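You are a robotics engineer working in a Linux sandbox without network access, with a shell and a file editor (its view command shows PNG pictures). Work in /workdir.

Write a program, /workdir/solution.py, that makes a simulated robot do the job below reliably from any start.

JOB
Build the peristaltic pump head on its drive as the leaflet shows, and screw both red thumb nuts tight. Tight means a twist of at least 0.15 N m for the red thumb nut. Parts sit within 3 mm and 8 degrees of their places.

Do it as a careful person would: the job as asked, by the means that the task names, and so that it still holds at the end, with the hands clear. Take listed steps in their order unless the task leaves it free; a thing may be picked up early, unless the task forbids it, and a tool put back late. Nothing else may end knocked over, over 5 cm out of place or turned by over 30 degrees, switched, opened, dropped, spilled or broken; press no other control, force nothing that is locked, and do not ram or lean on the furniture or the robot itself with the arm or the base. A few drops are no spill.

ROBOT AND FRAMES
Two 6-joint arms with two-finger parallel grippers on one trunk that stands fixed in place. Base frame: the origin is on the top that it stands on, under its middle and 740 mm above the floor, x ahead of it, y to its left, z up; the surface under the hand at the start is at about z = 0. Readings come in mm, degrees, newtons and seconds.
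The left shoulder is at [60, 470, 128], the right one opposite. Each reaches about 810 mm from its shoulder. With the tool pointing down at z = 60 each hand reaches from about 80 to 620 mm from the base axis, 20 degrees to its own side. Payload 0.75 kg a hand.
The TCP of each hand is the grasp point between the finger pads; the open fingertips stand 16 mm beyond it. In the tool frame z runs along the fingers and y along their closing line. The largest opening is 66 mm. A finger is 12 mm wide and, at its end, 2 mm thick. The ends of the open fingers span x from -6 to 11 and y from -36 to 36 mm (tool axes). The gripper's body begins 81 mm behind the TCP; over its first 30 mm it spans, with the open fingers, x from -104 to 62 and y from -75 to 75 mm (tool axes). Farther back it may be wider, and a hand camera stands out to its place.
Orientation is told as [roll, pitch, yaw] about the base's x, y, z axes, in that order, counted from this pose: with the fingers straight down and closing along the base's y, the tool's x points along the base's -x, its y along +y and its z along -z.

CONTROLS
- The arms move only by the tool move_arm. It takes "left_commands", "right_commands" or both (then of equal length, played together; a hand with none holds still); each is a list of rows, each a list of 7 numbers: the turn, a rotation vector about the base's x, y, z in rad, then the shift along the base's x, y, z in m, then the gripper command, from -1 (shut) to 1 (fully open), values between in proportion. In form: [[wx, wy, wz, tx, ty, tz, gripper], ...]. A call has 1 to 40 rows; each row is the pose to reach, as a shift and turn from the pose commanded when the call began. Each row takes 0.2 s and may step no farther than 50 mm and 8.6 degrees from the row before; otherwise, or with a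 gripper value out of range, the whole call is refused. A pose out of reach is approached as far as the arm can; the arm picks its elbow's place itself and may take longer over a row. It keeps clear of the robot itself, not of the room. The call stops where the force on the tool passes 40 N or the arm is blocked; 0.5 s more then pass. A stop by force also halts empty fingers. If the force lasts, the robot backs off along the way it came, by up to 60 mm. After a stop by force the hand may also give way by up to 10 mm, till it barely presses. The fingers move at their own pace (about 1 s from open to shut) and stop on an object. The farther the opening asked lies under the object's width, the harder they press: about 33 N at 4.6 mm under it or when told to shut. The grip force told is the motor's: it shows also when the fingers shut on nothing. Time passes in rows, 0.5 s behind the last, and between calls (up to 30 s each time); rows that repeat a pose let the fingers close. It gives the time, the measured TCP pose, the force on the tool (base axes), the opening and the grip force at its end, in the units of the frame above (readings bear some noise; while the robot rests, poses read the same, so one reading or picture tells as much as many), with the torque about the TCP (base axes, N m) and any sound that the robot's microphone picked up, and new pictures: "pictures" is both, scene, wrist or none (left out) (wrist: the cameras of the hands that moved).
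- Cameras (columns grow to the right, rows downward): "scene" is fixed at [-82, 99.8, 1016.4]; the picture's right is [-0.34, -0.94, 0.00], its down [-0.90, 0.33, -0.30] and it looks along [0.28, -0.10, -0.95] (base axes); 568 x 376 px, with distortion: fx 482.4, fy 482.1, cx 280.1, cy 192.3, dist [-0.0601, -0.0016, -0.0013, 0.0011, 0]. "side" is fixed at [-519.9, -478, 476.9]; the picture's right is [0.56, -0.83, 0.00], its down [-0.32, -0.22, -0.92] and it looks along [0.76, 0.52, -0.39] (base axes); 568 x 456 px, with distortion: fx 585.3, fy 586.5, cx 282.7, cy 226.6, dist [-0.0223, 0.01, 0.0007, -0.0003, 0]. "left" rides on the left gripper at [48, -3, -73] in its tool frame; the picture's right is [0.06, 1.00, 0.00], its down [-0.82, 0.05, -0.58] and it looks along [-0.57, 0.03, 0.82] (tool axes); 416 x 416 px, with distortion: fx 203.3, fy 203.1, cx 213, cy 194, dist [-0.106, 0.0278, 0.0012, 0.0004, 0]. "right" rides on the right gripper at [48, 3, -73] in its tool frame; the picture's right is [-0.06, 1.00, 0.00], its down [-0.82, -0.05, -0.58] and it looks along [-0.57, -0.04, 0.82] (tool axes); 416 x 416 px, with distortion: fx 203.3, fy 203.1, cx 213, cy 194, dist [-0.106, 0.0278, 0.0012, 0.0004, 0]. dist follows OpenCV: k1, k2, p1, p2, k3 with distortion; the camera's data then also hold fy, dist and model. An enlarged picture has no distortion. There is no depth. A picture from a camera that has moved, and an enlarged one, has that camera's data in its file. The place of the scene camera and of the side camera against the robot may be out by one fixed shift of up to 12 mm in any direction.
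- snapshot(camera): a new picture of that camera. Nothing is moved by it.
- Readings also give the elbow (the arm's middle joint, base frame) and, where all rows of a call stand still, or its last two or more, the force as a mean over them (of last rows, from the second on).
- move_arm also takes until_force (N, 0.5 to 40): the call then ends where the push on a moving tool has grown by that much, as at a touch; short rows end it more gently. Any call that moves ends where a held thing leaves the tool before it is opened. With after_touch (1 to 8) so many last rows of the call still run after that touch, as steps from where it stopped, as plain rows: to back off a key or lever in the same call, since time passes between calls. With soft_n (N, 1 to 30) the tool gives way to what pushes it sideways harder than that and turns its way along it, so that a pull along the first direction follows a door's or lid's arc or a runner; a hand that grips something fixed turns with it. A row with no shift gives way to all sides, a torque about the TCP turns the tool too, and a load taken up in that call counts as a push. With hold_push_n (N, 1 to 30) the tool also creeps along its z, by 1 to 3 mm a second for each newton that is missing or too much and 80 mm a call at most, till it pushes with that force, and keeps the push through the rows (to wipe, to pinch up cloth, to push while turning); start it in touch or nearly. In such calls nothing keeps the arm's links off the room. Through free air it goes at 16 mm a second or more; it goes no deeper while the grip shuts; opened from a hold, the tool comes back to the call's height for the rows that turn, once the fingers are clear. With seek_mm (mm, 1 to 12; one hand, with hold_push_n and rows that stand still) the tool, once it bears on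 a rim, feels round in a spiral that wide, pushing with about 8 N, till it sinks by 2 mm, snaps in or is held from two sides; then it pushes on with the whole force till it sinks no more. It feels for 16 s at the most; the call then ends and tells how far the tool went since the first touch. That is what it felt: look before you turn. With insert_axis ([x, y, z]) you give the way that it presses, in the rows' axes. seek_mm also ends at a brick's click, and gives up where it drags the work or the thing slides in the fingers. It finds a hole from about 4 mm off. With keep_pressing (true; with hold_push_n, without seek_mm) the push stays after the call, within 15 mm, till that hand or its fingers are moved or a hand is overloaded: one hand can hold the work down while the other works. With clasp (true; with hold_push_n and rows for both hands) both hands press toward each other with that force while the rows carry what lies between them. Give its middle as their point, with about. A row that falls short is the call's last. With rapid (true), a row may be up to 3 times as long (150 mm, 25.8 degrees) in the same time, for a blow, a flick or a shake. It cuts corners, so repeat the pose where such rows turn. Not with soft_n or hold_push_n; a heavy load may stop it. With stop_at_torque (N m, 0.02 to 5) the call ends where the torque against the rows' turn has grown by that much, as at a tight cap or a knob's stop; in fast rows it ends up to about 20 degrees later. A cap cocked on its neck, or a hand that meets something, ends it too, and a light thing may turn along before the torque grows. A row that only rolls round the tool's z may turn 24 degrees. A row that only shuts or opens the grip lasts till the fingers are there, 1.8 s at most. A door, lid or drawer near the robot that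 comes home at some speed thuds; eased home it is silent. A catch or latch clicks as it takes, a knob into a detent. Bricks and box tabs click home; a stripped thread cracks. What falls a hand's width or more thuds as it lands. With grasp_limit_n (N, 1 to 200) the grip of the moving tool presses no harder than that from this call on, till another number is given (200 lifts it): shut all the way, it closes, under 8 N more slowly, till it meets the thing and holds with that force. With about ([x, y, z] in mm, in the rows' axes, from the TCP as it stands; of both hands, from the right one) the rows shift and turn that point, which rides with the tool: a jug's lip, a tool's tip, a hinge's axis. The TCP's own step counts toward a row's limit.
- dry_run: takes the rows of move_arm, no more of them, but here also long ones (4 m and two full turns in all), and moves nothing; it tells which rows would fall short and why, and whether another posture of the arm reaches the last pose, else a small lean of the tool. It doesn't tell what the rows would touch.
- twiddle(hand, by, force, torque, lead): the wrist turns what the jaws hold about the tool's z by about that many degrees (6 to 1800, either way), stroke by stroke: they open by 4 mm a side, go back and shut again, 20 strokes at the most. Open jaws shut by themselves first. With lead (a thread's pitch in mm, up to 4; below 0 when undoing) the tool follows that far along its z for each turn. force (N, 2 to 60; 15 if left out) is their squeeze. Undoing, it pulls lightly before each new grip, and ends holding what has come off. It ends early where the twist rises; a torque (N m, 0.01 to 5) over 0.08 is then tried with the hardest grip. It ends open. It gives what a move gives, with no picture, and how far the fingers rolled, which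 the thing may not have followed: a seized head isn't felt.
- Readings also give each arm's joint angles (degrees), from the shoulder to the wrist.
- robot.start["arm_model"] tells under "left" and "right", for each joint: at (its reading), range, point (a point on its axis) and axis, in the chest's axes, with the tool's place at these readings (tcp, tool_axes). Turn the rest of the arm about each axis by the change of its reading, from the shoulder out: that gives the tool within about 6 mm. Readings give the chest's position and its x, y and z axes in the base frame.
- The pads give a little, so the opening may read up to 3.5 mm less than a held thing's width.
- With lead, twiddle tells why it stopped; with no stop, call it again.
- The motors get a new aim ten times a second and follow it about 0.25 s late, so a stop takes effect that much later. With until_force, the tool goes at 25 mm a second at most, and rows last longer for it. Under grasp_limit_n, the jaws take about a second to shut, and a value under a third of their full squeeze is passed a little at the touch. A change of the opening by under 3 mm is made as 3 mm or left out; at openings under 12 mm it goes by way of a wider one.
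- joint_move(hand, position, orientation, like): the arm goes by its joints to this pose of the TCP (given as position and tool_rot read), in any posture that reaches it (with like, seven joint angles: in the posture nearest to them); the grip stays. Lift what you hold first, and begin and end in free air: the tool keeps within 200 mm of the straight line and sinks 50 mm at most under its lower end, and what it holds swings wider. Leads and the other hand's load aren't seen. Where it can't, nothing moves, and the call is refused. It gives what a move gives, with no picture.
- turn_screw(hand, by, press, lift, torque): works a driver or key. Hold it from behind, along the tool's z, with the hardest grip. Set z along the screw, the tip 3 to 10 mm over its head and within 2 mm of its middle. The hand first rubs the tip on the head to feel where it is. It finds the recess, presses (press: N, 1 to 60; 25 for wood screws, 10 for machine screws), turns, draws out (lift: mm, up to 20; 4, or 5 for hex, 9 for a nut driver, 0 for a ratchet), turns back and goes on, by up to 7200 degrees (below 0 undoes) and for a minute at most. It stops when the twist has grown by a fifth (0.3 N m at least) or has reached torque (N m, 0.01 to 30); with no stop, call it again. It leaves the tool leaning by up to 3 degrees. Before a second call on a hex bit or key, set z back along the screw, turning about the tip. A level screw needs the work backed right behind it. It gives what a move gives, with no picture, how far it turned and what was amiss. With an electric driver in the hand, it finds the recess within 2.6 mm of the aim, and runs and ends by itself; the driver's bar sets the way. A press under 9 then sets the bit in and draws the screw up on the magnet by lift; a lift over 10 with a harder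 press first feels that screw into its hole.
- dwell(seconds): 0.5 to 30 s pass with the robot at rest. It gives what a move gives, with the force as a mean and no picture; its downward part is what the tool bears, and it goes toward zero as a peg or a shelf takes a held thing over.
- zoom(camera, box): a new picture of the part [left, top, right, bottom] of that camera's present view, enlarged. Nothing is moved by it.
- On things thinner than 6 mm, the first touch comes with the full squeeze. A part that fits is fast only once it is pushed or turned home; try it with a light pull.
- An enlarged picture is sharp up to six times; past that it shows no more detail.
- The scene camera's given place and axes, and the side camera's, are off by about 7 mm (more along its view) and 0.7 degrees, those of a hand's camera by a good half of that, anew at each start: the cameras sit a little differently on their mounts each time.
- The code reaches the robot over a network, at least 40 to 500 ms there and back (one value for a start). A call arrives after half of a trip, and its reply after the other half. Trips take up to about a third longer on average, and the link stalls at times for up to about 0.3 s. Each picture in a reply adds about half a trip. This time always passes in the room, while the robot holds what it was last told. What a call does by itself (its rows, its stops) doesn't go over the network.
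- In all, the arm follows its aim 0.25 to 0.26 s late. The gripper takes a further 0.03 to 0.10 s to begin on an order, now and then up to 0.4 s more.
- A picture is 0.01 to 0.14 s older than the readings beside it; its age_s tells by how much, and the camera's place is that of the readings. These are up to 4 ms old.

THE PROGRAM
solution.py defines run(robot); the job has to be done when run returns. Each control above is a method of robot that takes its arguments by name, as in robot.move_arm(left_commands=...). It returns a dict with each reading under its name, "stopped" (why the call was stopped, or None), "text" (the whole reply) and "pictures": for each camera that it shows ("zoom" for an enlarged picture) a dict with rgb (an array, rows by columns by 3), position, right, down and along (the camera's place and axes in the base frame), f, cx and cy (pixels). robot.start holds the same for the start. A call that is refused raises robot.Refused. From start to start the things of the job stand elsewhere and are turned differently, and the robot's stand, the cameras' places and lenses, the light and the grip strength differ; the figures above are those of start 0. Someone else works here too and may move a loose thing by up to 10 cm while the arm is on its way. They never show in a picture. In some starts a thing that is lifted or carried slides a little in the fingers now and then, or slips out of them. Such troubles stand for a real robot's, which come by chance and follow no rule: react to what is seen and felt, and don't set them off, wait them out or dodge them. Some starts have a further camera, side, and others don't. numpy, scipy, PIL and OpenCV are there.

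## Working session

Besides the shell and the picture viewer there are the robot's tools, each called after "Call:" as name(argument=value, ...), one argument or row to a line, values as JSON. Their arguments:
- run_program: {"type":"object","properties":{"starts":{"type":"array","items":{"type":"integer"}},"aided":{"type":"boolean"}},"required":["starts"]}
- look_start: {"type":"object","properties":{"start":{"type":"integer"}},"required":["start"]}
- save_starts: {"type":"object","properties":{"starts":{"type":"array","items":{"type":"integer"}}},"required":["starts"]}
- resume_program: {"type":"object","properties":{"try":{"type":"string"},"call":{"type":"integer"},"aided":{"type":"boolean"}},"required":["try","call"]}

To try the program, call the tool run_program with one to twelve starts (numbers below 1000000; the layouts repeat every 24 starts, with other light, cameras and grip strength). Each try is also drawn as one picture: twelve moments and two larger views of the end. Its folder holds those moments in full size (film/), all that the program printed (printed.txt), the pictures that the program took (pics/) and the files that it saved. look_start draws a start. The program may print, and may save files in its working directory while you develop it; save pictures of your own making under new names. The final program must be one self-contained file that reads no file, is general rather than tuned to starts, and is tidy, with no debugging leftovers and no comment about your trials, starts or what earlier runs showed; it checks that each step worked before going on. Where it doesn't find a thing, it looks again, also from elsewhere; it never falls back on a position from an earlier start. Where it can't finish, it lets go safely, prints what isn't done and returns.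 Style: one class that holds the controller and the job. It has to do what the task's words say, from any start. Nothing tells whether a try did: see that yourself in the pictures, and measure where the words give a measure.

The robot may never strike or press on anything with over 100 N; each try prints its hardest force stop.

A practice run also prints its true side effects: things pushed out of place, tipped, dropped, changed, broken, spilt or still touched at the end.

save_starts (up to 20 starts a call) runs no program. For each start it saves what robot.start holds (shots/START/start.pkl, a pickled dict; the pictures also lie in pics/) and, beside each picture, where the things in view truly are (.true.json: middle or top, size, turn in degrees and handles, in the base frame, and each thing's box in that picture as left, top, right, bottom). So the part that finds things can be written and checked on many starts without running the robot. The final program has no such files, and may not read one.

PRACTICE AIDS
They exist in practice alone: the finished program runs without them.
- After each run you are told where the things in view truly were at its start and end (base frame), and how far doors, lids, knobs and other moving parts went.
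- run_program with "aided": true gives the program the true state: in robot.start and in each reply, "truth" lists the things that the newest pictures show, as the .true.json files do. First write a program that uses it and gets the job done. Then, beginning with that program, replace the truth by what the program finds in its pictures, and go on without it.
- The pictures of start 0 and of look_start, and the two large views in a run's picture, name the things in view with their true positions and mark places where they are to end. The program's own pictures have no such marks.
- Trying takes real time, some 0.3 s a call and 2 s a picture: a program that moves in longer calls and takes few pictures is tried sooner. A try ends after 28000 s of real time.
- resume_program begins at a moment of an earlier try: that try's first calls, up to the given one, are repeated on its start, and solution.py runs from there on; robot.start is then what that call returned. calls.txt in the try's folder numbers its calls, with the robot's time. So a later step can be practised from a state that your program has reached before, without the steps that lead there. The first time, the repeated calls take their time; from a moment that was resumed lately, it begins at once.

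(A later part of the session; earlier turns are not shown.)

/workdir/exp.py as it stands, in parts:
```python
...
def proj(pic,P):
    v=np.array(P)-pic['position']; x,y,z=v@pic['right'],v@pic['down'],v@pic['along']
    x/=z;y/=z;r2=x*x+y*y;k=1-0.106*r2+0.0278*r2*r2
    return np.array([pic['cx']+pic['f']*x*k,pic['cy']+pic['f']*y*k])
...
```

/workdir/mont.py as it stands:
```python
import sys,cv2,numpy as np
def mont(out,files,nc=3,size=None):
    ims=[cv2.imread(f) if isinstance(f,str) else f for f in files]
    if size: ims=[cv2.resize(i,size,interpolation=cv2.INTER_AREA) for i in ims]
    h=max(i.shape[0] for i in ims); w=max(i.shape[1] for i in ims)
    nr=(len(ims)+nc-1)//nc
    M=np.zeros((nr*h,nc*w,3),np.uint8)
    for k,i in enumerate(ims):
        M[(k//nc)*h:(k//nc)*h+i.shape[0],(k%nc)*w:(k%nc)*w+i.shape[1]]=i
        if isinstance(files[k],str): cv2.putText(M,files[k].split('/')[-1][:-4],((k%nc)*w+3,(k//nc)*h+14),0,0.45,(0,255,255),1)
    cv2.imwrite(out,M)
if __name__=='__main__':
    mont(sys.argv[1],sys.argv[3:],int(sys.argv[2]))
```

View /workdir/pics/a.png

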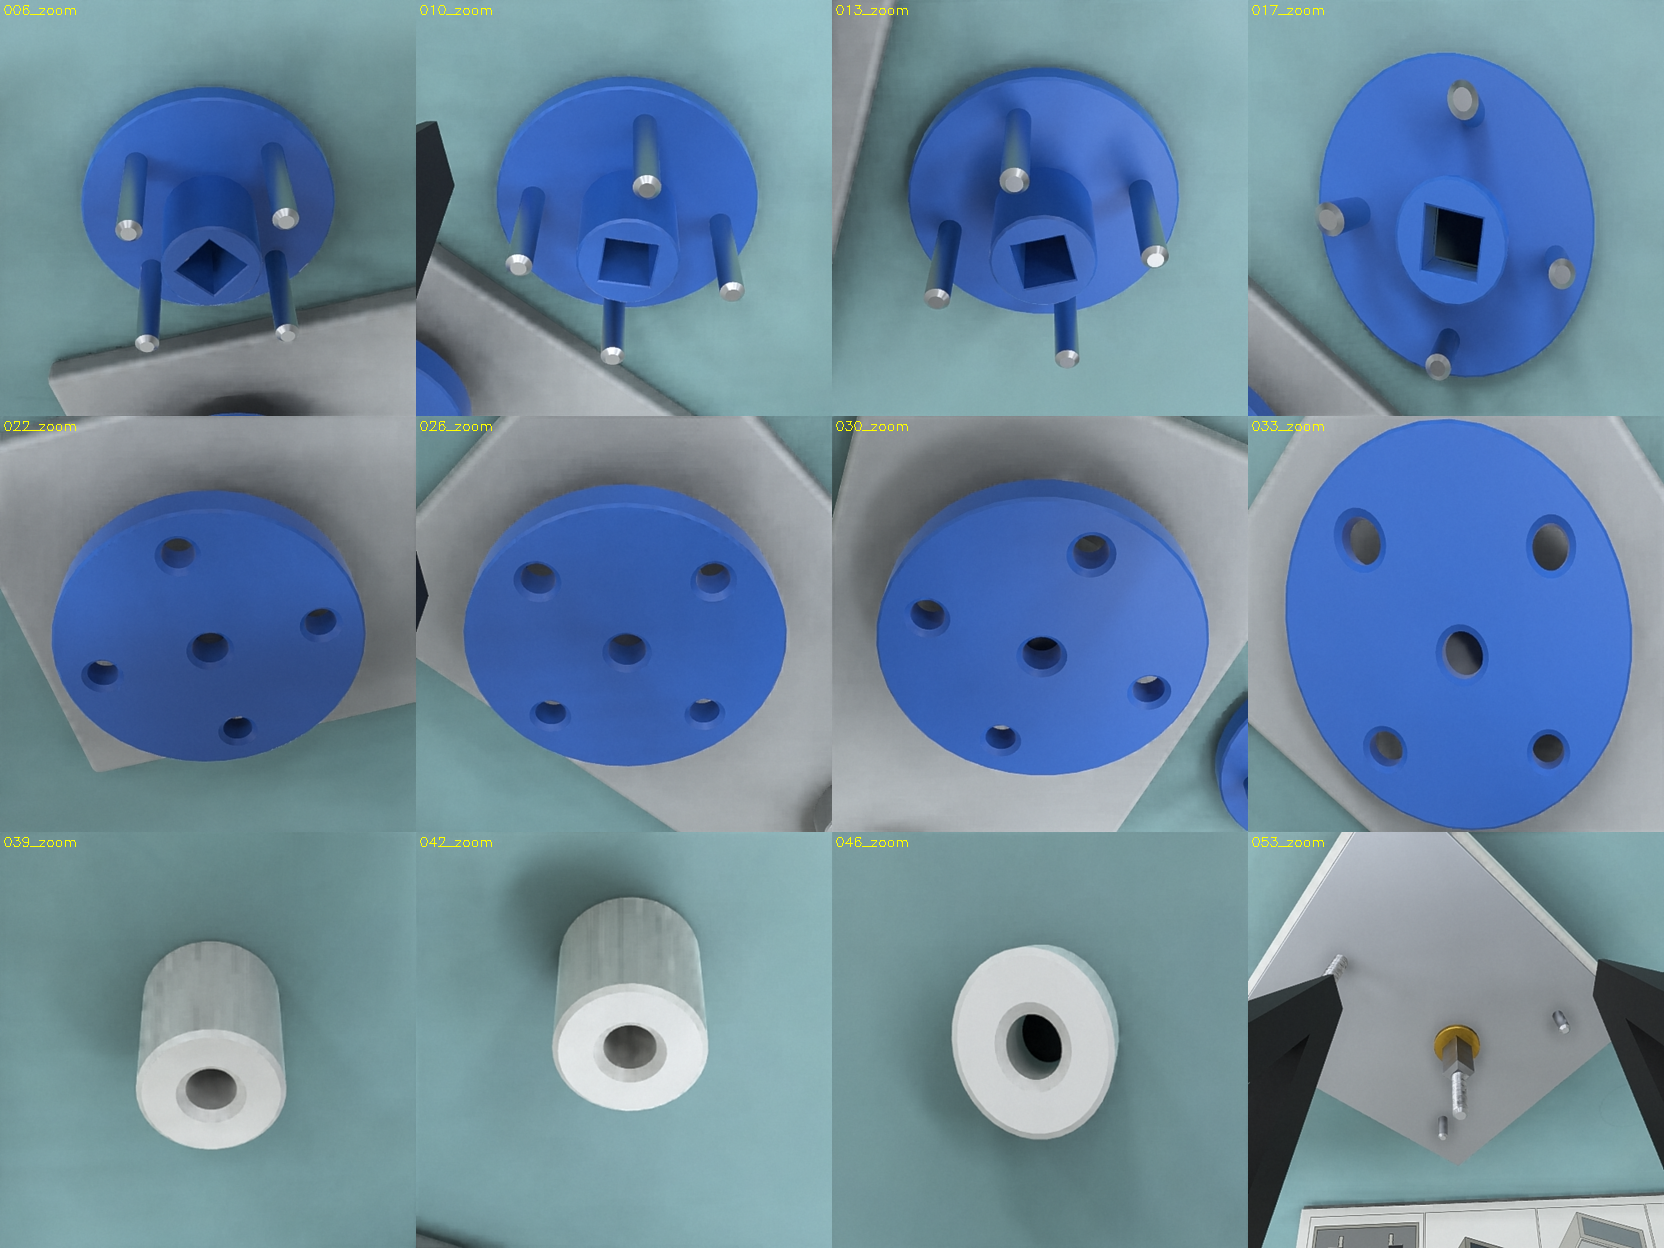

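View /workdir/pics/b.png

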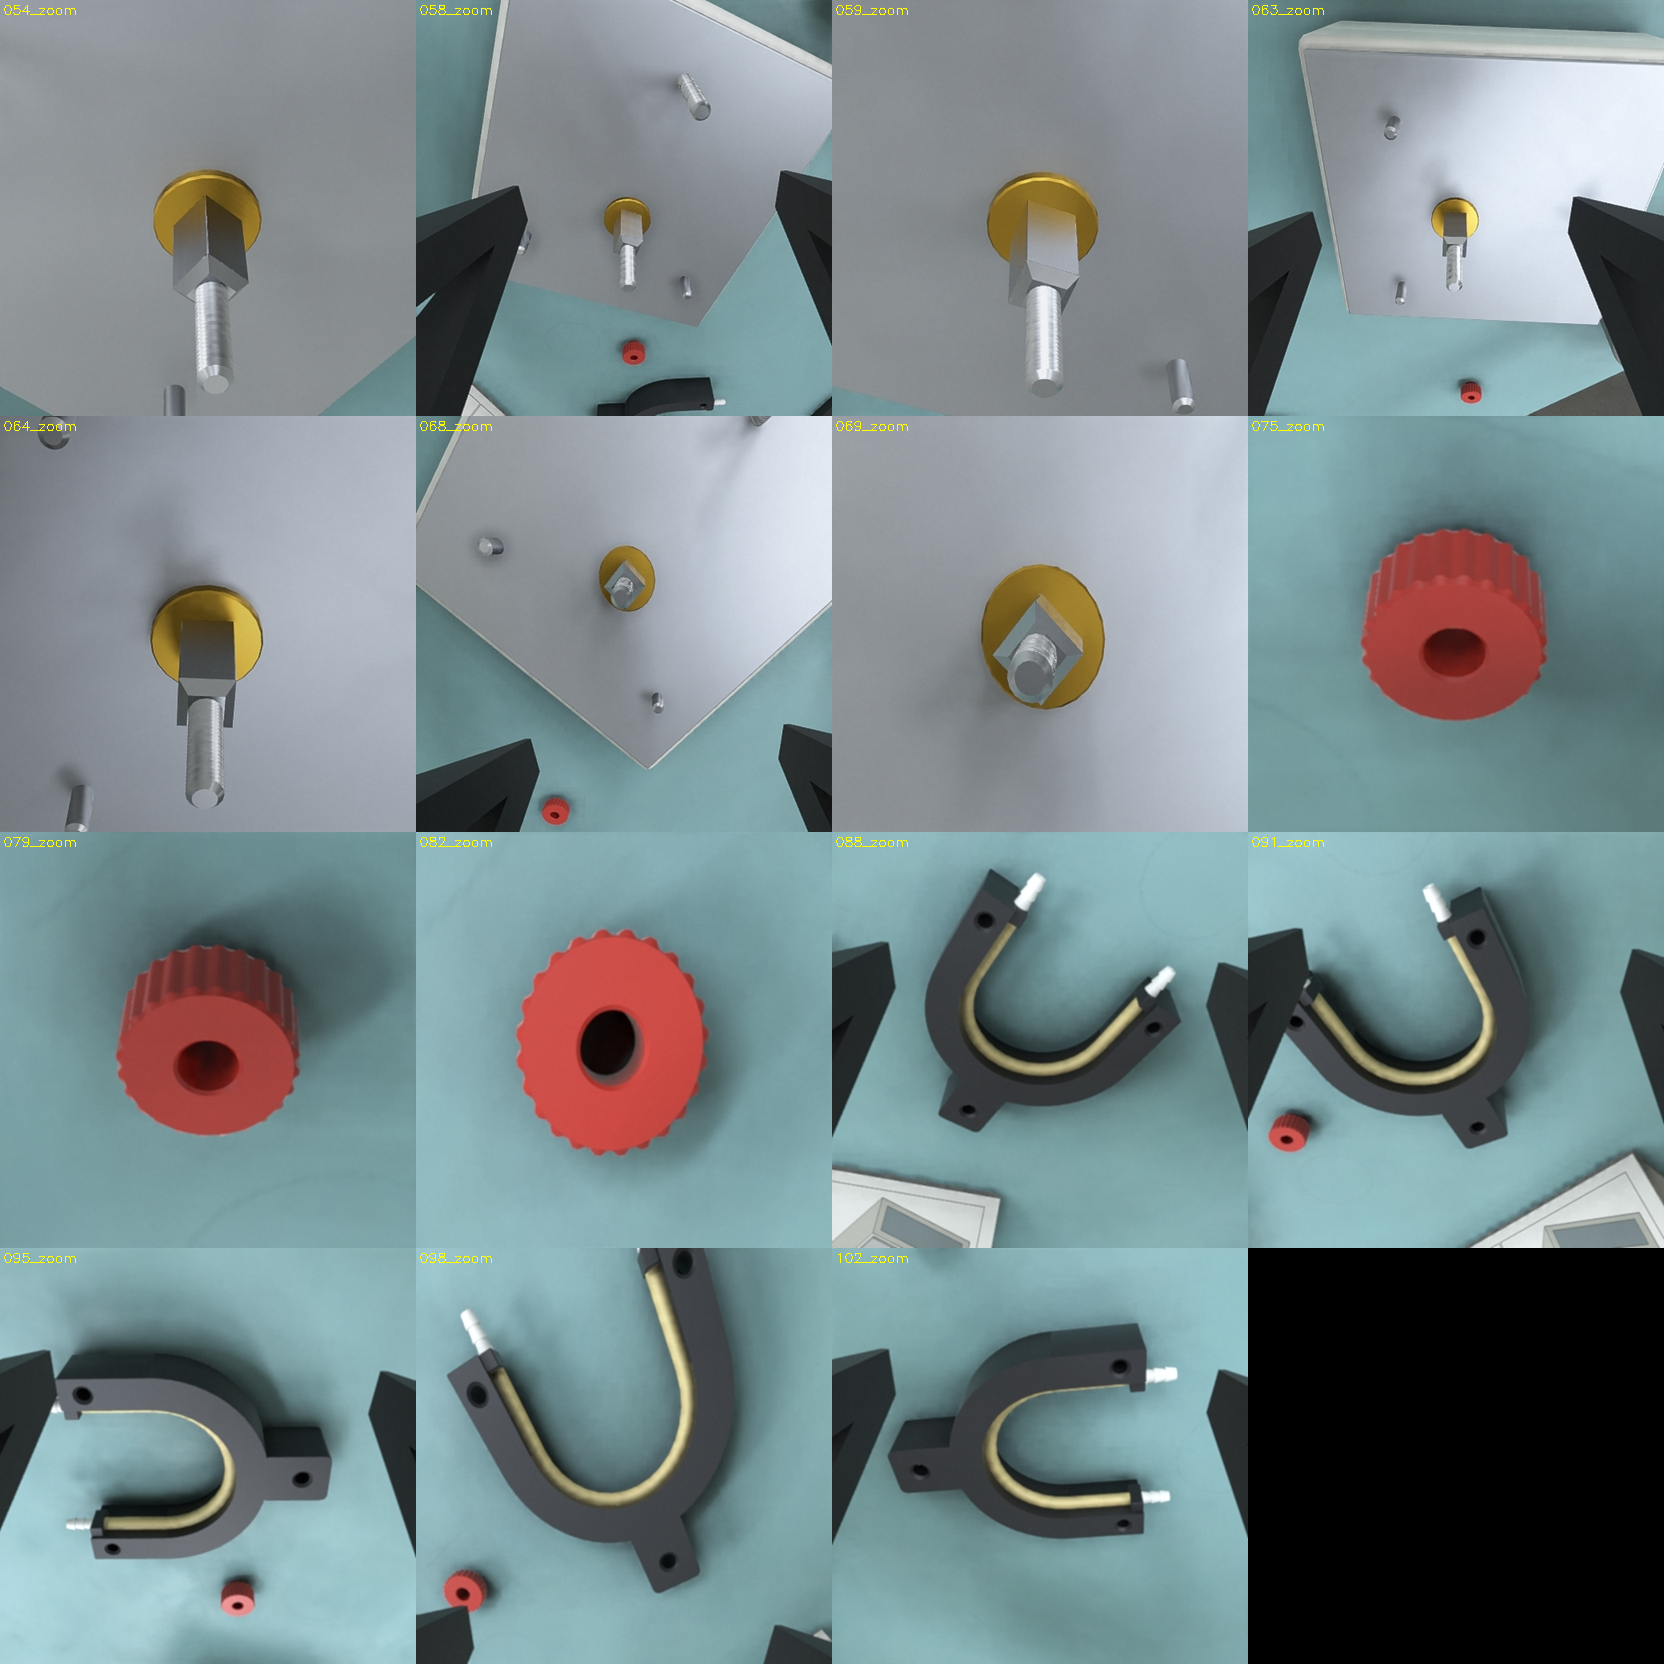

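```bash
cd /workdir
python3 - <<'E'
import pickle,numpy as np,cv2
np.set_printoptions(linewidth=250)
for s in (0,24):
    L=pickle.load(open(f'runs/005_start{s}/log.pkl','rb'))
    Z=[e for e in L if e['tag'].startswith('zoom')]
    for e in (Z[0],Z[8],Z[20]):
        im=e['r']['pictures']['zoom']['rgb']; print(s,e['tag'],e['r']['pictures']['zoom']['f'])
        row=im[200 if 'rol' not in e['tag'] else 250].astype(int)
        g=np.abs(np.diff(row,axis=0)).sum(1); i=np.argmax(g[:200]); print(row[i-6:i+8].T)
E
p=runs/005_start24/pics; python3 mont.py pics/a.png 4 $(ls $p/*zoom.png | sed -n '1p;2p;5p;12p;13p;20p;23p;25p')
```

```text
0 zoom_rotor 717.4
[[ 40  36  33  30  27  23  32  58  53  52  51  51  53  53]
 [ 75  71  68  65  63  59  66  93  89  88  88  88  90  89]
 [135 134 132 130 127 124 135 166 165 166 165 166 169 169]]
0 zoom_roller 1204.2
[[173 173 175 174 174 177 158 113  90  87  82  78  74  71]
 [175 175 178 177 176 178 161 115  92  89  84  79  75  72]
 [172 172 175 174 174 176 157 113  91  88  82  78  73  70]]
0 zoom_nut 1207.4
[[102 102 106 115 131 145 147 143 144 147 150 151 154 156]
 [131 129 128 124 118 109  92  74  68  66  65  63  62  62]
 [134 132 131 126 120 109  91  73  66  63  62  60  58  57]]
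24 zoom_rotor 716.9
[[ 64  57  51  47  44  39  43  67  71  68  68  68  67  67]
 [107 101  96  93  90  85  86 109 111 107 107 106 106 106]
 [180 178 177 175 174 170 172 197 200 198 197 196 196 197]]
24 zoom_roller 1209.0
[[148 147 148 149 148 146 148 150 150 148 150 151 151 151]
 [186 185 187 188 187 185 186 188 188 187 189 190 189 190]
 [191 190 191 192 192 190 190 193 193 193 194 195 195 196]]
24 zoom_nut 1207.4
[[117 116 118 132 149 172 185 159 160 166 165 166 161 175]
 [148 146 145 141 123 117 117  84  78  82  80  80  75  89]
 [148 147 145 140 121 114 113  80  74  77  75  76  70  85]]
```

View /workdir/pics/a.png

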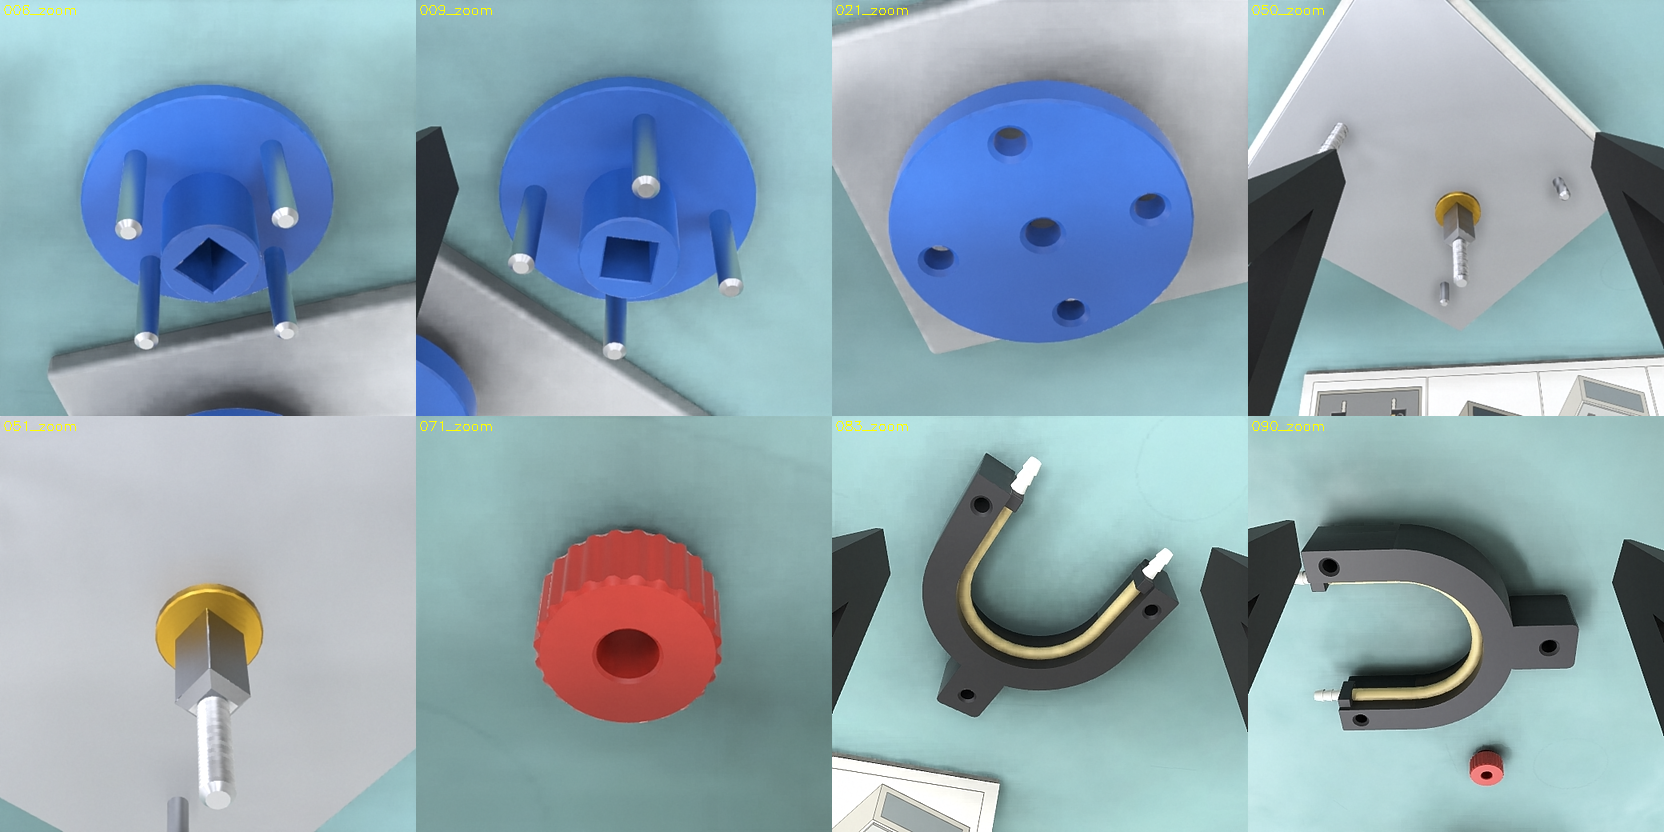

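```bash
mkdir -p /workdir/src; cd /workdir; cat > src/a_vision.py <<'E'
# ---------------------------------------------------------------- frames and cameras

def frame(rot=None, pos=(0.0, 0.0, 0.0)):
    """A 4 x 4 pose from a rotation matrix and a position."""
    pose = np.eye(4)
    if rot is not None:
        pose[:3, :3] = rot
    pose[:3, 3] = pos
    return pose


def turn(vector):
    return Rotation.from_rotvec(vector).as_matrix()


def turn_of(rot):
    return Rotation.from_matrix(rot).as_rotvec()


def about_z(degrees):
    return turn([0.0, 0.0, np.radians(degrees)])


def inverse(pose):
    return frame(pose[:3, :3].T, -pose[:3, :3].T @ pose[:3, 3])


def carry(pose, points):
    return np.asarray(points, float) @ pose[:3, :3].T + pose[:3, 3]


def yaw_of(pose):
    return np.degrees(np.arctan2(pose[1, 0] - pose[0, 1], pose[0, 0] + pose[1, 1]))


def tilt_of(pose):
    return np.degrees(np.arccos(np.clip(pose[2, 2], -1.0, 1.0)))


def wrap(angle, period=360.0):
    return (angle + period / 2) % period - period / 2


def unit(vector):
    vector = np.asarray(vector, float)
    return vector / (np.linalg.norm(vector, axis=-1, keepdims=True) + 1e-12)


def view_of(picture):
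    """A picture with its lens data and its camera's pose (columns: right, down, along)."""
    axes = np.column_stack([picture["right"], picture["down"], picture["along"]])
    left, _, right = np.linalg.svd(axes)
    dist = picture.get("dist")
    return SimpleNamespace(
        rgb=np.asarray(picture["rgb"]), pose=frame(left @ right, picture["position"]),
        focal=np.array([picture["f"], picture.get("fy") or picture["f"]], float),
        centre=np.array([picture["cx"], picture["cy"]], float),
        dist=np.zeros(5) if dist is None else np.asarray(dist, float))


def project(view, points):
    """Pixels of points; those behind or far beside the camera land far outside the picture."""
    local = (np.asarray(points, float) - view.pose[:3, 3]) @ view.pose[:3, :3]
    depth = np.maximum(local[..., 2], 1e-3)
    x, y = np.clip(local[..., 0] / depth, -3, 3), np.clip(local[..., 1] / depth, -3, 3)
    k1, k2, p1, p2, k3 = view.dist
    r2 = np.minimum(x * x + y * y, 2.5)
    radial = 1 + r2 * (k1 + r2 * (k2 + r2 * k3))
    bent = np.stack([x * radial + 2 * p1 * x * y + p2 * (r2 + 2 * x * x),
                     y * radial + p1 * (r2 + 2 * y * y) + 2 * p2 * x * y], axis=-1)
    return bent * view.focal + view.centre


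def rays(view, pixels):
    """Unit directions of the sight lines through pixels."""
    matrix = np.array([[view.focal[0], 0, view.centre[0]], [0, view.focal[1], view.centre[1]], [0, 0, 1]])
    flat = cv2.undistortPoints(np.asarray(pixels, float).reshape(-1, 1, 2), matrix, view.dist).reshape(-1, 2)
    return unit(np.column_stack([flat, np.ones(len(flat))]) @ view.pose[:3, :3].T)


def on_level(view, pixels, height):
    """Where the sight lines through pixels meet a level plane."""
    ways = rays(view, pixels)
    return view.pose[:3, 3] + ways * ((height - view.pose[2, 3]) / np.minimum(ways[:, 2], -1e-3))[:, None]


def in_picture(view, pixels, margin=0.0):
    rows, columns = view.rgb.shape[:2]
    return ((pixels[..., 0] > margin) & (pixels[..., 0] < columns - 1 - margin)
            & (pixels[..., 1] > margin) & (pixels[..., 1] < rows - 1 - margin))


# ---------------------------------------------------------------- shapes
# A shape is a set of edge samples, each with the normals of the two faces that meet there,
# plus the round walls whose outline depends on the viewpoint, and solids that hide things.
# An edge's tint is the colour direction in which the part stands out from its surroundings.

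ANY, BLUE, RED, BRASS, DARK, LIGHT, GREY = range(7)
TINTS = np.array([[0, 0, 0], [0, -1, 1], [1, -1, 0], [1, 0, -1], [-0.3, -0.5, -0.2], [1, 0, 0], [2, -2, 0]], float)


def new_shape():
    return SimpleNamespace(edges=[], walls=[], solids=[], hollows=[])


def add_edge(shape, points, along, normal_a, normal_b, tint, crease):
    count = len(points)
    columns = [np.broadcast_to(np.asarray(v, float), (count, 3)) for v in (points, along, normal_a, normal_b)]
    shape.edges.append(np.column_stack(columns + [np.full(count, tint), np.full(count, float(crease))]))


def add_ring(shape, centre, before, corner, after, tint, crease=False, span=(0.0, 360.0)):
    """The circular edge at one corner (r, z) of a turned profile that has its material on the left."""
    count = int(np.clip(corner[0] * 4 + 10, 16, 110) * (span[1] - span[0]) / 360)
    angle = np.radians(span[0] + (np.arange(count) + 0.5) * (span[1] - span[0]) / count)
    out = np.column_stack([np.cos(angle), np.sin(angle), np.zeros(count)])
    normals = []
    for start, end in ((before, corner), (corner, after)):
        step = unit(np.subtract(end, start))
        normals.append(out * step[1] - UP * step[0])
    add_edge(shape, out * corner[0] + [centre[0], centre[1], corner[1]], np.cross(UP, out), *normals, tint, crease)


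def add_line(shape, start, end, normal_a, normal_b, tint, crease=False, pitch=2.0):
    start, end = np.asarray(start, float), np.asarray(end, float)
    count = int(max(4, round(np.linalg.norm(end - start) / pitch)))
    share = ((np.arange(count) + 0.5) / count)[:, None]
    add_edge(shape, start + share * (end - start), unit(end - start), normal_a, normal_b, tint, crease)


def add_turned(shape, centre, profile, tint, creases=(), bare=()):
    """An upright turned solid; its profile (r, z) runs from the bottom outward, up and back inward."""
    for i in range(1, len(profile) - 1):
        if i not in bare:
            add_ring(shape, centre, *profile[i - 1:i + 2], tint, i in creases)
    for (r0, z0), (r1, z1) in zip(profile, profile[1:]):
        if z1 > z0:
            shape.solids.append(("cone", centre[0], centre[1], r0, r1, z0, z1))
            if r0 == r1 and z1 - z0 > 3:
                shape.walls.append((centre[0], centre[1], r0, z0, z1, tint))


def add_pin(shape, centre, radius, foot, top, chamfer):
    profile = [(0, foot), (radius, foot), (radius, top - chamfer), (radius - chamfer, top), (0, top)]
    add_turned(shape, centre, profile, ANY, creases=(2, 3), bare=(1,))


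def add_bore(shape, centre, radius, sink, top, tint=ANY):
    """The mouth of a countersunk hole."""
    profile = [(radius + 2 * sink, top), (radius + sink, top), (radius, top - sink), (radius, top - 2 * sink)]
    add_ring(shape, centre, *profile[1:], tint, True)
    shape.hollows.append(("cone", centre[0], centre[1], radius, radius + sink, top - sink, top + 1e-3))


def inside(solids, points, grow=0.0):
    x, y, z = points[..., 0], points[..., 1], points[..., 2]
    hit = np.zeros(x.shape, bool)
    for kind, a, b, c, d, z0, z1 in solids:
        level = (z > z0 - grow) & (z < z1 + grow)
        if kind == "box":
            hit |= level & (x > a - grow) & (x < b + grow) & (y > c - grow) & (y < d + grow)
        elif kind == "cone":
            hit |= level & (np.hypot(x - a, y - b) < c + (d - c) * np.clip((z - z0) / (z1 - z0), 0, 1) + grow)
        else:
            radius = np.hypot(x - a, y - b)
            hit |= level & (y > b) & (radius > c - grow) & (radius < d + grow)
    return hit


def outline(shape, eye):
    """Edge samples for an eye in the shape's frame: place, direction, outward normal, tint, and which count."""
    table = np.vstack(shape.edges)
    points, along, normal_a, normal_b = (table[:, i:i + 3] for i in (0, 3, 6, 9))
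    sight = unit(eye - points)
    front_a, front_b = (normal_a * sight).sum(1), (normal_b * sight).sum(1)
    contour = front_a * front_b < 0
    counts = contour | ((table[:, 13] > 0) & (front_a > 0) & (front_b > 0))
    parts = [(points, along, normal_a + normal_b, np.where(contour, table[:, 12], ANY), counts)]
    for x, y, radius, z0, z1, tint in shape.walls:
        toward = eye[:2] - (x, y)
        spread = np.arccos(min(1.0, radius / (np.linalg.norm(toward) + 1e-9)))
        for angle in np.arctan2(toward[1], toward[0]) + np.array([spread, -spread]):
            out = np.array([np.cos(angle), np.sin(angle), 0.0])
            heights = np.linspace(z0, z1, 12)[1:-1]
            each = np.ones((10, 1))
            parts.append((out * radius + [x, y, 0] + heights[:, None] * UP, each * UP, each * out,
                          np.full(10, tint), np.full(10, spread > 0.5)))
    points, along, out, tint, counts = (np.concatenate(column) for column in zip(*parts))
    return points, along, out, tint.astype(int), counts


SIGHT_STEPS = np.concatenate([np.arange(0.7, 12, 1.0), np.arange(12, 90, 2.0)])


def hidden(shape, pose, points, eye, screens):
    """Which of a shape's points are hidden by itself or by screens, (shape, pose, margin) each."""
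    path = points[:, None] + unit(eye - points)[:, None] * SIGHT_STEPS[:, None]
    blocked = (inside(shape.solids, path, -0.03) & ~inside(shape.hollows, path, 0.03)).any(1)
    for other, place, margin in screens:
        blocked |= inside(other.solids, carry(inverse(place) @ pose, path), margin).any(1)
    return blocked


# ---------------------------------------------------------------- fitting shapes to pictures

def find_edges(view, pixels, normals, tints, reach):
    """Distance along each normal to the likeliest edge within reach, and that edge's strength."""
    steps = np.arange(-reach - 3, reach + 4, dtype=float)
    sideways = np.column_stack([-normals[:, 1], normals[:, 0]])
    profile = 0.0
    for shift in (-1.2, 0.0, 1.2):
        spots = (pixels[:, None] + steps[:, None] * normals[:, None] + shift * sideways[:, None]).astype(np.float32)
        profile = profile + cv2.remap(view.rgb.astype(np.float32), spots[..., 0], spots[..., 1],
                                      cv2.INTER_LINEAR, borderMode=cv2.BORDER_REPLICATE) / 3
    slopes = []
    for values in (np.log(profile + 14.0), profile):
        rise = -gaussian_filter1d(values, 0.9, axis=1, order=1, mode="nearest")
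        tinted = np.einsum("nmc,nc->nm", rise, TINTS[tints])
        slopes.append(np.where((tints == ANY)[:, None], np.sqrt((rise ** 2).mean(2)), np.maximum(tinted, 0)))
    relative, plain = slopes
    peak = np.zeros(relative.shape, bool)
    peak[:, 3:-3] = (relative[:, 3:-3] >= relative[:, 2:-4]) & (relative[:, 3:-3] > relative[:, 4:-2])
    best = np.argmax(peak * np.sqrt(relative) * np.exp(-0.5 * (steps / (reach + 0.5)) ** 2), axis=1)
    each = np.arange(len(best))
    window = np.clip(best[:, None] + np.arange(-2, 3), 0, len(steps) - 1)
    mass = plain[each[:, None], window]
    mass = np.maximum(mass - 0.4 * mass.max(1, keepdims=True), 0) + 1e-9
    return (mass * steps[window]).sum(1) / mass.sum(1), relative[each, best] * peak[each, best]


def match_edges(shape, pose, view, reach, screens=()):
    """Pair the shape's visible edge samples with edges in a picture, within reach (mm)."""
    eye = carry(inverse(pose), view.pose[:3, 3])
    points, along, out, tints, counts = outline(shape, eye)
    index = np.flatnonzero(counts & in_picture(view, project(view, carry(pose, points)), 5))
    index = index[~hidden(shape, pose, points[index], eye, screens)]
    if len(index) < 3:
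        return None
    points, along, out, tints = points[index], along[index], out[index], tints[index]
    pixels = project(view, carry(pose, points))
    tangent = unit(project(view, carry(pose, points + 0.1 * along)) - pixels)
    normals = np.column_stack([tangent[:, 1], -tangent[:, 0]])
    normals *= np.where(((project(view, carry(pose, points + 0.1 * out)) - pixels) * normals).sum(1) < 0, -1, 1)[:, None]
    scale = view.focal[0] / np.median(np.linalg.norm(points - eye, axis=1))
    reach = int(np.clip(round(reach * scale), 2, 60))
    offsets, strength = find_edges(view, pixels, normals, tints, reach)
    return SimpleNamespace(view=view, index=index, points=points, normals=normals, reach=reach, tints=tints,
                           spots=pixels + offsets[:, None] * normals,
                           weight=np.clip((strength - 0.008) / 0.03, 0, 1))


def misses(match, pose):
    return ((project(match.view, carry(pose, match.points)) - match.spots) * match.normals).sum(1)


def nudged(pose, step):
    return frame(turn(step[3:]) @ pose[:3, :3], pose[:3, 3] + step[:3])


def fit_shape(shape, guess, views, reaches, spread, screens=()):
    """Fit a shape's pose to pictures, narrowing the search through reaches (mm).

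    spread tells how well the guess is known: mm along, then degrees about, the three axes.
    The result's share is the part of the visible outline that lies on an edge in the pictures.
    """
    pose = guess.copy()
    prior = 1 / np.concatenate([spread[:3], np.radians(spread[3:])])
    probes = np.diag([0.01] * 3 + [1e-4] * 3)
    matches, firmness = [], np.diag(prior ** 2)
    for reach in reaches:
        matches = [m for m in (match_edges(shape, pose, view, reach, screens) for view in views) if m]
        if not matches:
            return SimpleNamespace(pose=guess, share=0.0, count=0, error=np.array(spread, float), matches=[])
        for narrowing in (0.6, 0.4, 0.25, 0.2):
            drift = np.concatenate([pose[:3, 3] - guess[:3, 3], turn_of(pose[:3, :3] @ guess[:3, :3].T)])
            firmness, pull = np.diag(prior ** 2), -prior ** 2 * drift
            for match in matches:
                miss = misses(match, pose)
                slope = np.column_stack([(misses(match, nudged(pose, p)) - miss) / p.sum() for p in probes])
                width = max(0.6, narrowing * match.reach)
                weight = match.weight / (1 + (miss / (1.5 * width)) ** 2) ** 2 / (2.5 * width) ** 2
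                firmness += slope.T @ (slope * weight[:, None])
                pull -= slope.T @ (weight * miss)
            pose = nudged(pose, np.linalg.solve(firmness, pull))
    good = np.concatenate([(np.abs(misses(m, pose)) < 1.3) & (m.weight > 0.25) for m in matches])
    error = np.sqrt(np.diag(np.linalg.inv(firmness))) * np.array([1, 1, 1] + [180 / np.pi] * 3)
    return SimpleNamespace(pose=pose, share=good.mean(), count=int(good.sum()), error=error, matches=matches)


E
cat > src/0_head.py <<'E'
"""Builds the peristaltic pump head on its drive and tightens both thumb nuts."""

from types import SimpleNamespace

import cv2
import numpy as np
from scipy.ndimage import gaussian_filter1d
from scipy.spatial.transform import Rotation

UP = np.array([0.0, 0.0, 1.0])


E
cat > geo.py <<'E'
exec(open('/workdir/src/0_head.py').read()); exec(open('/workdir/src/a_vision.py').read())
import pickle
from mont import mont
from scipy.optimize import least_squares
np.set_printoptions(precision=2,suppress=True,linewidth=200)
def draw(view,fit,k=2,base=None):
    im=cv2.resize(view.rgb[...,::-1],None,fx=k,fy=k,interpolation=cv2.INTER_CUBIC) if base is None else base
    for m in fit.matches:
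        if m.view is not view: continue
        u=project(view,carry(fit.pose,m.points)); ms=misses(m,fit.pose)
        for p,e,w in zip(u,ms,m.weight):
            c=(0,255,0) if abs(e)<1.3 and w>0.25 else (0,0,255)
            cv2.circle(im,(int(round((p[0]+.5)*k*4-2)),int(round((p[1]+.5)*k*4-2))),4,c,-1,cv2.LINE_AA,2)
    return im
def quad(r): return [(r,0),(0,r),(-r,0),(0,-r)]
def rotor(g):
    s=new_shape()
    R,h,c=g['R'],g['h'],g['c']
    add_turned(s,(0,0),[(0,0),(R-c,0),(R,c),(R,h-c),(R-c,h),(0,h)],BLUE,creases=(4,))
    add_turned(s,(0,0),[(0,h),(g['hr'],h),(g['hr'],g['hz']),(0,g['hz'])],ANY,creases=(2,),bare=(1,))
    for p in quad(g['pr']): add_pin(s,p,g['r'],h,g['top'],g['pc'])
    a=g['sq']
    for k in range(4):
        Q=about_z(90*k); add_line(s,Q@[a,-4.5,g['hz']],Q@[a,4.5,g['hz']],UP,Q@[-1,0,0],ANY,True,1.0)
    return s
def plate(g):
    s=new_shape()
    R,h,c=g['R'],g['h'],g['c']
    add_turned(s,(0,0),[(0,0),(R-c,0),(R,c),(R,h-c),(R-c,h),(0,h)],BLUE,creases=(4,))
    for p in quad(g['pr']): add_bore(s,p,g['r'],g['sink'],h)
    add_bore(s,(0,0),g['r0'],g['sink'],h)
    return s
def roller(g):
    s=new_shape()
    R,h,c=g['R'],g['h'],g['c']
    add_turned(s,(0,0),[(0,0),(R-c,0),(R,c),(R,h-c),(R-c,h),(0,h)],LIGHT,creases=(3,4))
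    add_bore(s,(0,0),g['r'],g['sink'],h)
    add_ring(s,(0,0),(g['r']+3,h),(g['r']+g['sink'],h),(g['r'],h-g['sink']),ANY,True)
    return s
def nut(g):
    s=new_shape()
    R,h=g['R'],g['h']
    add_turned(s,(0,0),[(0,0),(g['nr'],0),(g['nr'],g['nz']),(R,g['nz']),(R,h),(0,h)],RED,bare=(2,))
    add_bore(s,(0,0),g['r'],g['sink'],h)
    return s
def drive(g):
    s=new_shape(); z=g['z']
    x,y0,y1=g['x'],g['y0'],g['y1']
    add_line(s,(x,-50,z),(x,65,z),UP,(1,0,0),ANY,True); add_line(s,(-x,-50,z),(-x,65,z),UP,(-1,0,0),ANY,True)
    add_line(s,(-60,y0,z),(60,y0,z),UP,(0,-1,0),ANY,True); add_line(s,(-60,y1,z),(60,y1,z),UP,(0,1,0),ANY,True)
    s.solids.append(('box',-x,x,y0,y1,0,z))
    cr,cz,cc=g['cr'],z+g['ch'],g['cc']
    add_turned(s,(0,0),[(0,z),(cr,z),(cr,cz-cc),(cr-cc,cz),(0,cz)],BRASS)
    a=g['sq']; sz=z+g['sz']
    s.solids.append(('box',-a,a,-a,a,cz,sz))
    for k in range(4):
        Q=about_z(90*k)
        add_line(s,Q@[a,a,cz+1],Q@[a,a,cz+19],Q@[1,0,0],Q@[0,1,0],ANY,True)
        add_line(s,Q@[a,-4,sz],Q@[a,4,sz],Q@[1,0,0],unit(Q@[1,0,.6]),ANY,True)
        add_line(s,Q@[a,-4,cz],Q@[a,4,cz],Q@[1,0,0],unit(Q@[1,0,1]),ANY,True)
    add_pin(s,(0,0),g['r'],sz+3,z+g['top'],g['pc'])
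    add_pin(s,(0,g['sy']),g['r'],z,z+g['stop'],g['pc'])
    for sg in (-1,1): add_pin(s,(sg*g['dx'],g['dy']),g['dr'],z,z+g['dtop'],g['dc'])
    return s
def views(tag,runs=('005_start0','005_start24')):
    out=[]
    for r in runs:
        L=pickle.load(open(f'/workdir/runs/{r}/log.pkl','rb')); prev=None
        for e in L:
            if e['tag']==tag:
                v=view_of(e['r']['pictures']['zoom']); v.at=e['at']; v.hand=e['hand']; v.run=r
                if prev is not None and prev.at['t']==v.at['t']: out[-1].append(v)
                else: out.append([v])
                prev=v
    return out
def recentre(v,pose,P,px):
    a=unit(carry(pose,P)-v.pose[:3,3]); b=rays(v,[px])[0]
    Q=turn(np.cross(a,b)); C=v.pose[:3,3]
    return frame(Q,C-Q@C)@pose
def calib(build,g,free,V,poses,iters=3,spread=(10,10,10,5,5,5),screens=lambda v:()):
    for it in range(iters):
        sh=build(g); fits=[fit_shape(sh,p,vs,[1,0.5,0.3],np.array(spread,float),screens(vs[0])) for p,vs in zip(poses,V)]
        poses=[f.pose for f in fits]
        def res(x):
            gg=dict(g); gg.update(zip(free,x)); s=build(gg); out=[]
            for i,f in enumerate(fits):
                p=nudged(f.pose,x[len(free)+6*i:len(free)+6*i+6]*[1,1,1,.01,.01,.01])
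                for m in f.matches:
                    pts=outline(s,carry(inverse(p),m.view.pose[:3,3]))[0][m.index]
                    out.append(((project(m.view,carry(p,pts))-m.spots)*m.normals).sum(1)*np.sqrt(m.weight))
                out.append(x[len(free)+6*i:len(free)+6*i+6]*0.05)
            out.append((x[:len(free)]-[g[k] for k in free])*0.5)
            return np.concatenate(out)
        x=least_squares(res,np.r_[[g[k] for k in free],np.zeros(6*len(fits))],loss='cauchy',f_scale=0.5,diff_step=None,max_nfev=12).x
        g=dict(g); g.update(zip(free,x))
        poses=[nudged(f.pose,x[len(free)+6*i:len(free)+6*i+6]*[1,1,1,.01,.01,.01]) for i,f in enumerate(fits)]
        print({k:round(float(g[k]),2) for k in free},np.array([f.share for f in fits]))
    return g,fits
E
cat > g1.py <<'E'
from geo import *
def cen(v,kind):
    im=v.rgb.astype(float);R,G,B=im[...,0],im[...,1],im[...,2]
    m={'blue':(B>1.3*G)&(B>60),'red':(R>1.6*G)&(R>60),'white':(R>0.9*G)&(R>110),'brass':(R>1.5*B)&(G>1.3*B)&(R>70)}[kind]
    n,lab,st,ce=cv2.connectedComponentsWithStats(m.astype(np.uint8)); i=1+np.argmax(st[1:,4]); s=st[i]
    return np.array([s[0]+s[2]/2,s[1]+s[3]/2])
ims=[]
for name,build,g,free,pos,yaw,kind,cz in [
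 ('rotor',rotor,dict(R=29,h=5,c=.5,hr=11,hz=24,pr=21,r=2.5,top=32,pc=1,sq=5.2),'h c hr hz pr r top pc sq',(100,-216,0),-48,'blue',4),
 ('plate',plate,dict(R=29,h=8,c=.5,pr=21,r=2.9,r0=3.3,sink=1),'h c pr r r0 sink',(183,-220,18),-82,'blue',4),
 ('roller',roller,dict(R=8,h=19,c=.5,r=2.8,sink=1),'h c r sink',(207,-308,0),0,'white',10),
 ('nut',nut,dict(R=9.9,h=14,nr=7,nz=4,r=3.3,sink=.5),'R nz r sink',(252,199,0),0,'red',9)]:
    V=views('zoom_'+name)
    if name=='roller': V=V[:3]
    poses=[]
    for vs in V:
        p=recentre(vs[0],frame(about_z(yaw),pos),[0,0,cz],cen(vs[0],kind))
        f=fit_shape(build(g),p,vs,[4,3,2,2,1.5,1,1,.5],np.array([8,8,8,4,4,4.]))
        poses.append(f.pose)
    g,fits=calib(build,g,free.split(),V,poses)
    for f,vs in zip(fits,V): print(name,vs[0].run,f.pose[:3,3]-pos,np.degrees(turn_of(f.pose[:3,:3]@about_z(-yaw))),f.error)
    ims+=[draw(V[i][0],fits[i],1.3) for i in (0,-1)]
mont('pics/a.png',ims,4)
E
time python3 g1.py
```

```text
Traceback (most recent call last):
  File "/workdir/g1.py", line 20, in <module>
    g,fits=calib(build,g,free.split(),V,poses)
           ~~~~~^^^^^^^^^^^^^^^^^^^^^^^^^^^^^^
  File "/workdir/geo.py", line 94, in calib
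    x=least_squares(res,np.r_[[g[k] for k in free],np.zeros(6*len(fits))],loss='cauchy',f_scale=0.5,diff_step=None,max_nfev=12).x
      ~~~~~~~~~~~~~^^^^^^^^^^^^^^^^^^^^^^^^^^^^^^^^^^^^^^^^^^^^^^^^^^^^^^^^^^^^^^^^^^^^^^^^^^^^^^^^^^^^^^^^^^^^^^^^^^^^^^^^^^^^
  File "/workdir/geo.py", line 89, in res
    pts=outline(s,carry(inverse(p),m.view.pose[:3,3]))[0][m.index]
        ~~~~~~~~~~~~~~~~~~~~~~~~~~~~~~~~~~~~~~~~~~~~~~~~~^^^^^^^^^
IndexError: index 789 is out of bounds for axis 0 with size 789

real	0m1.892s
user	0m1.895s
sys	0m0.148s
```

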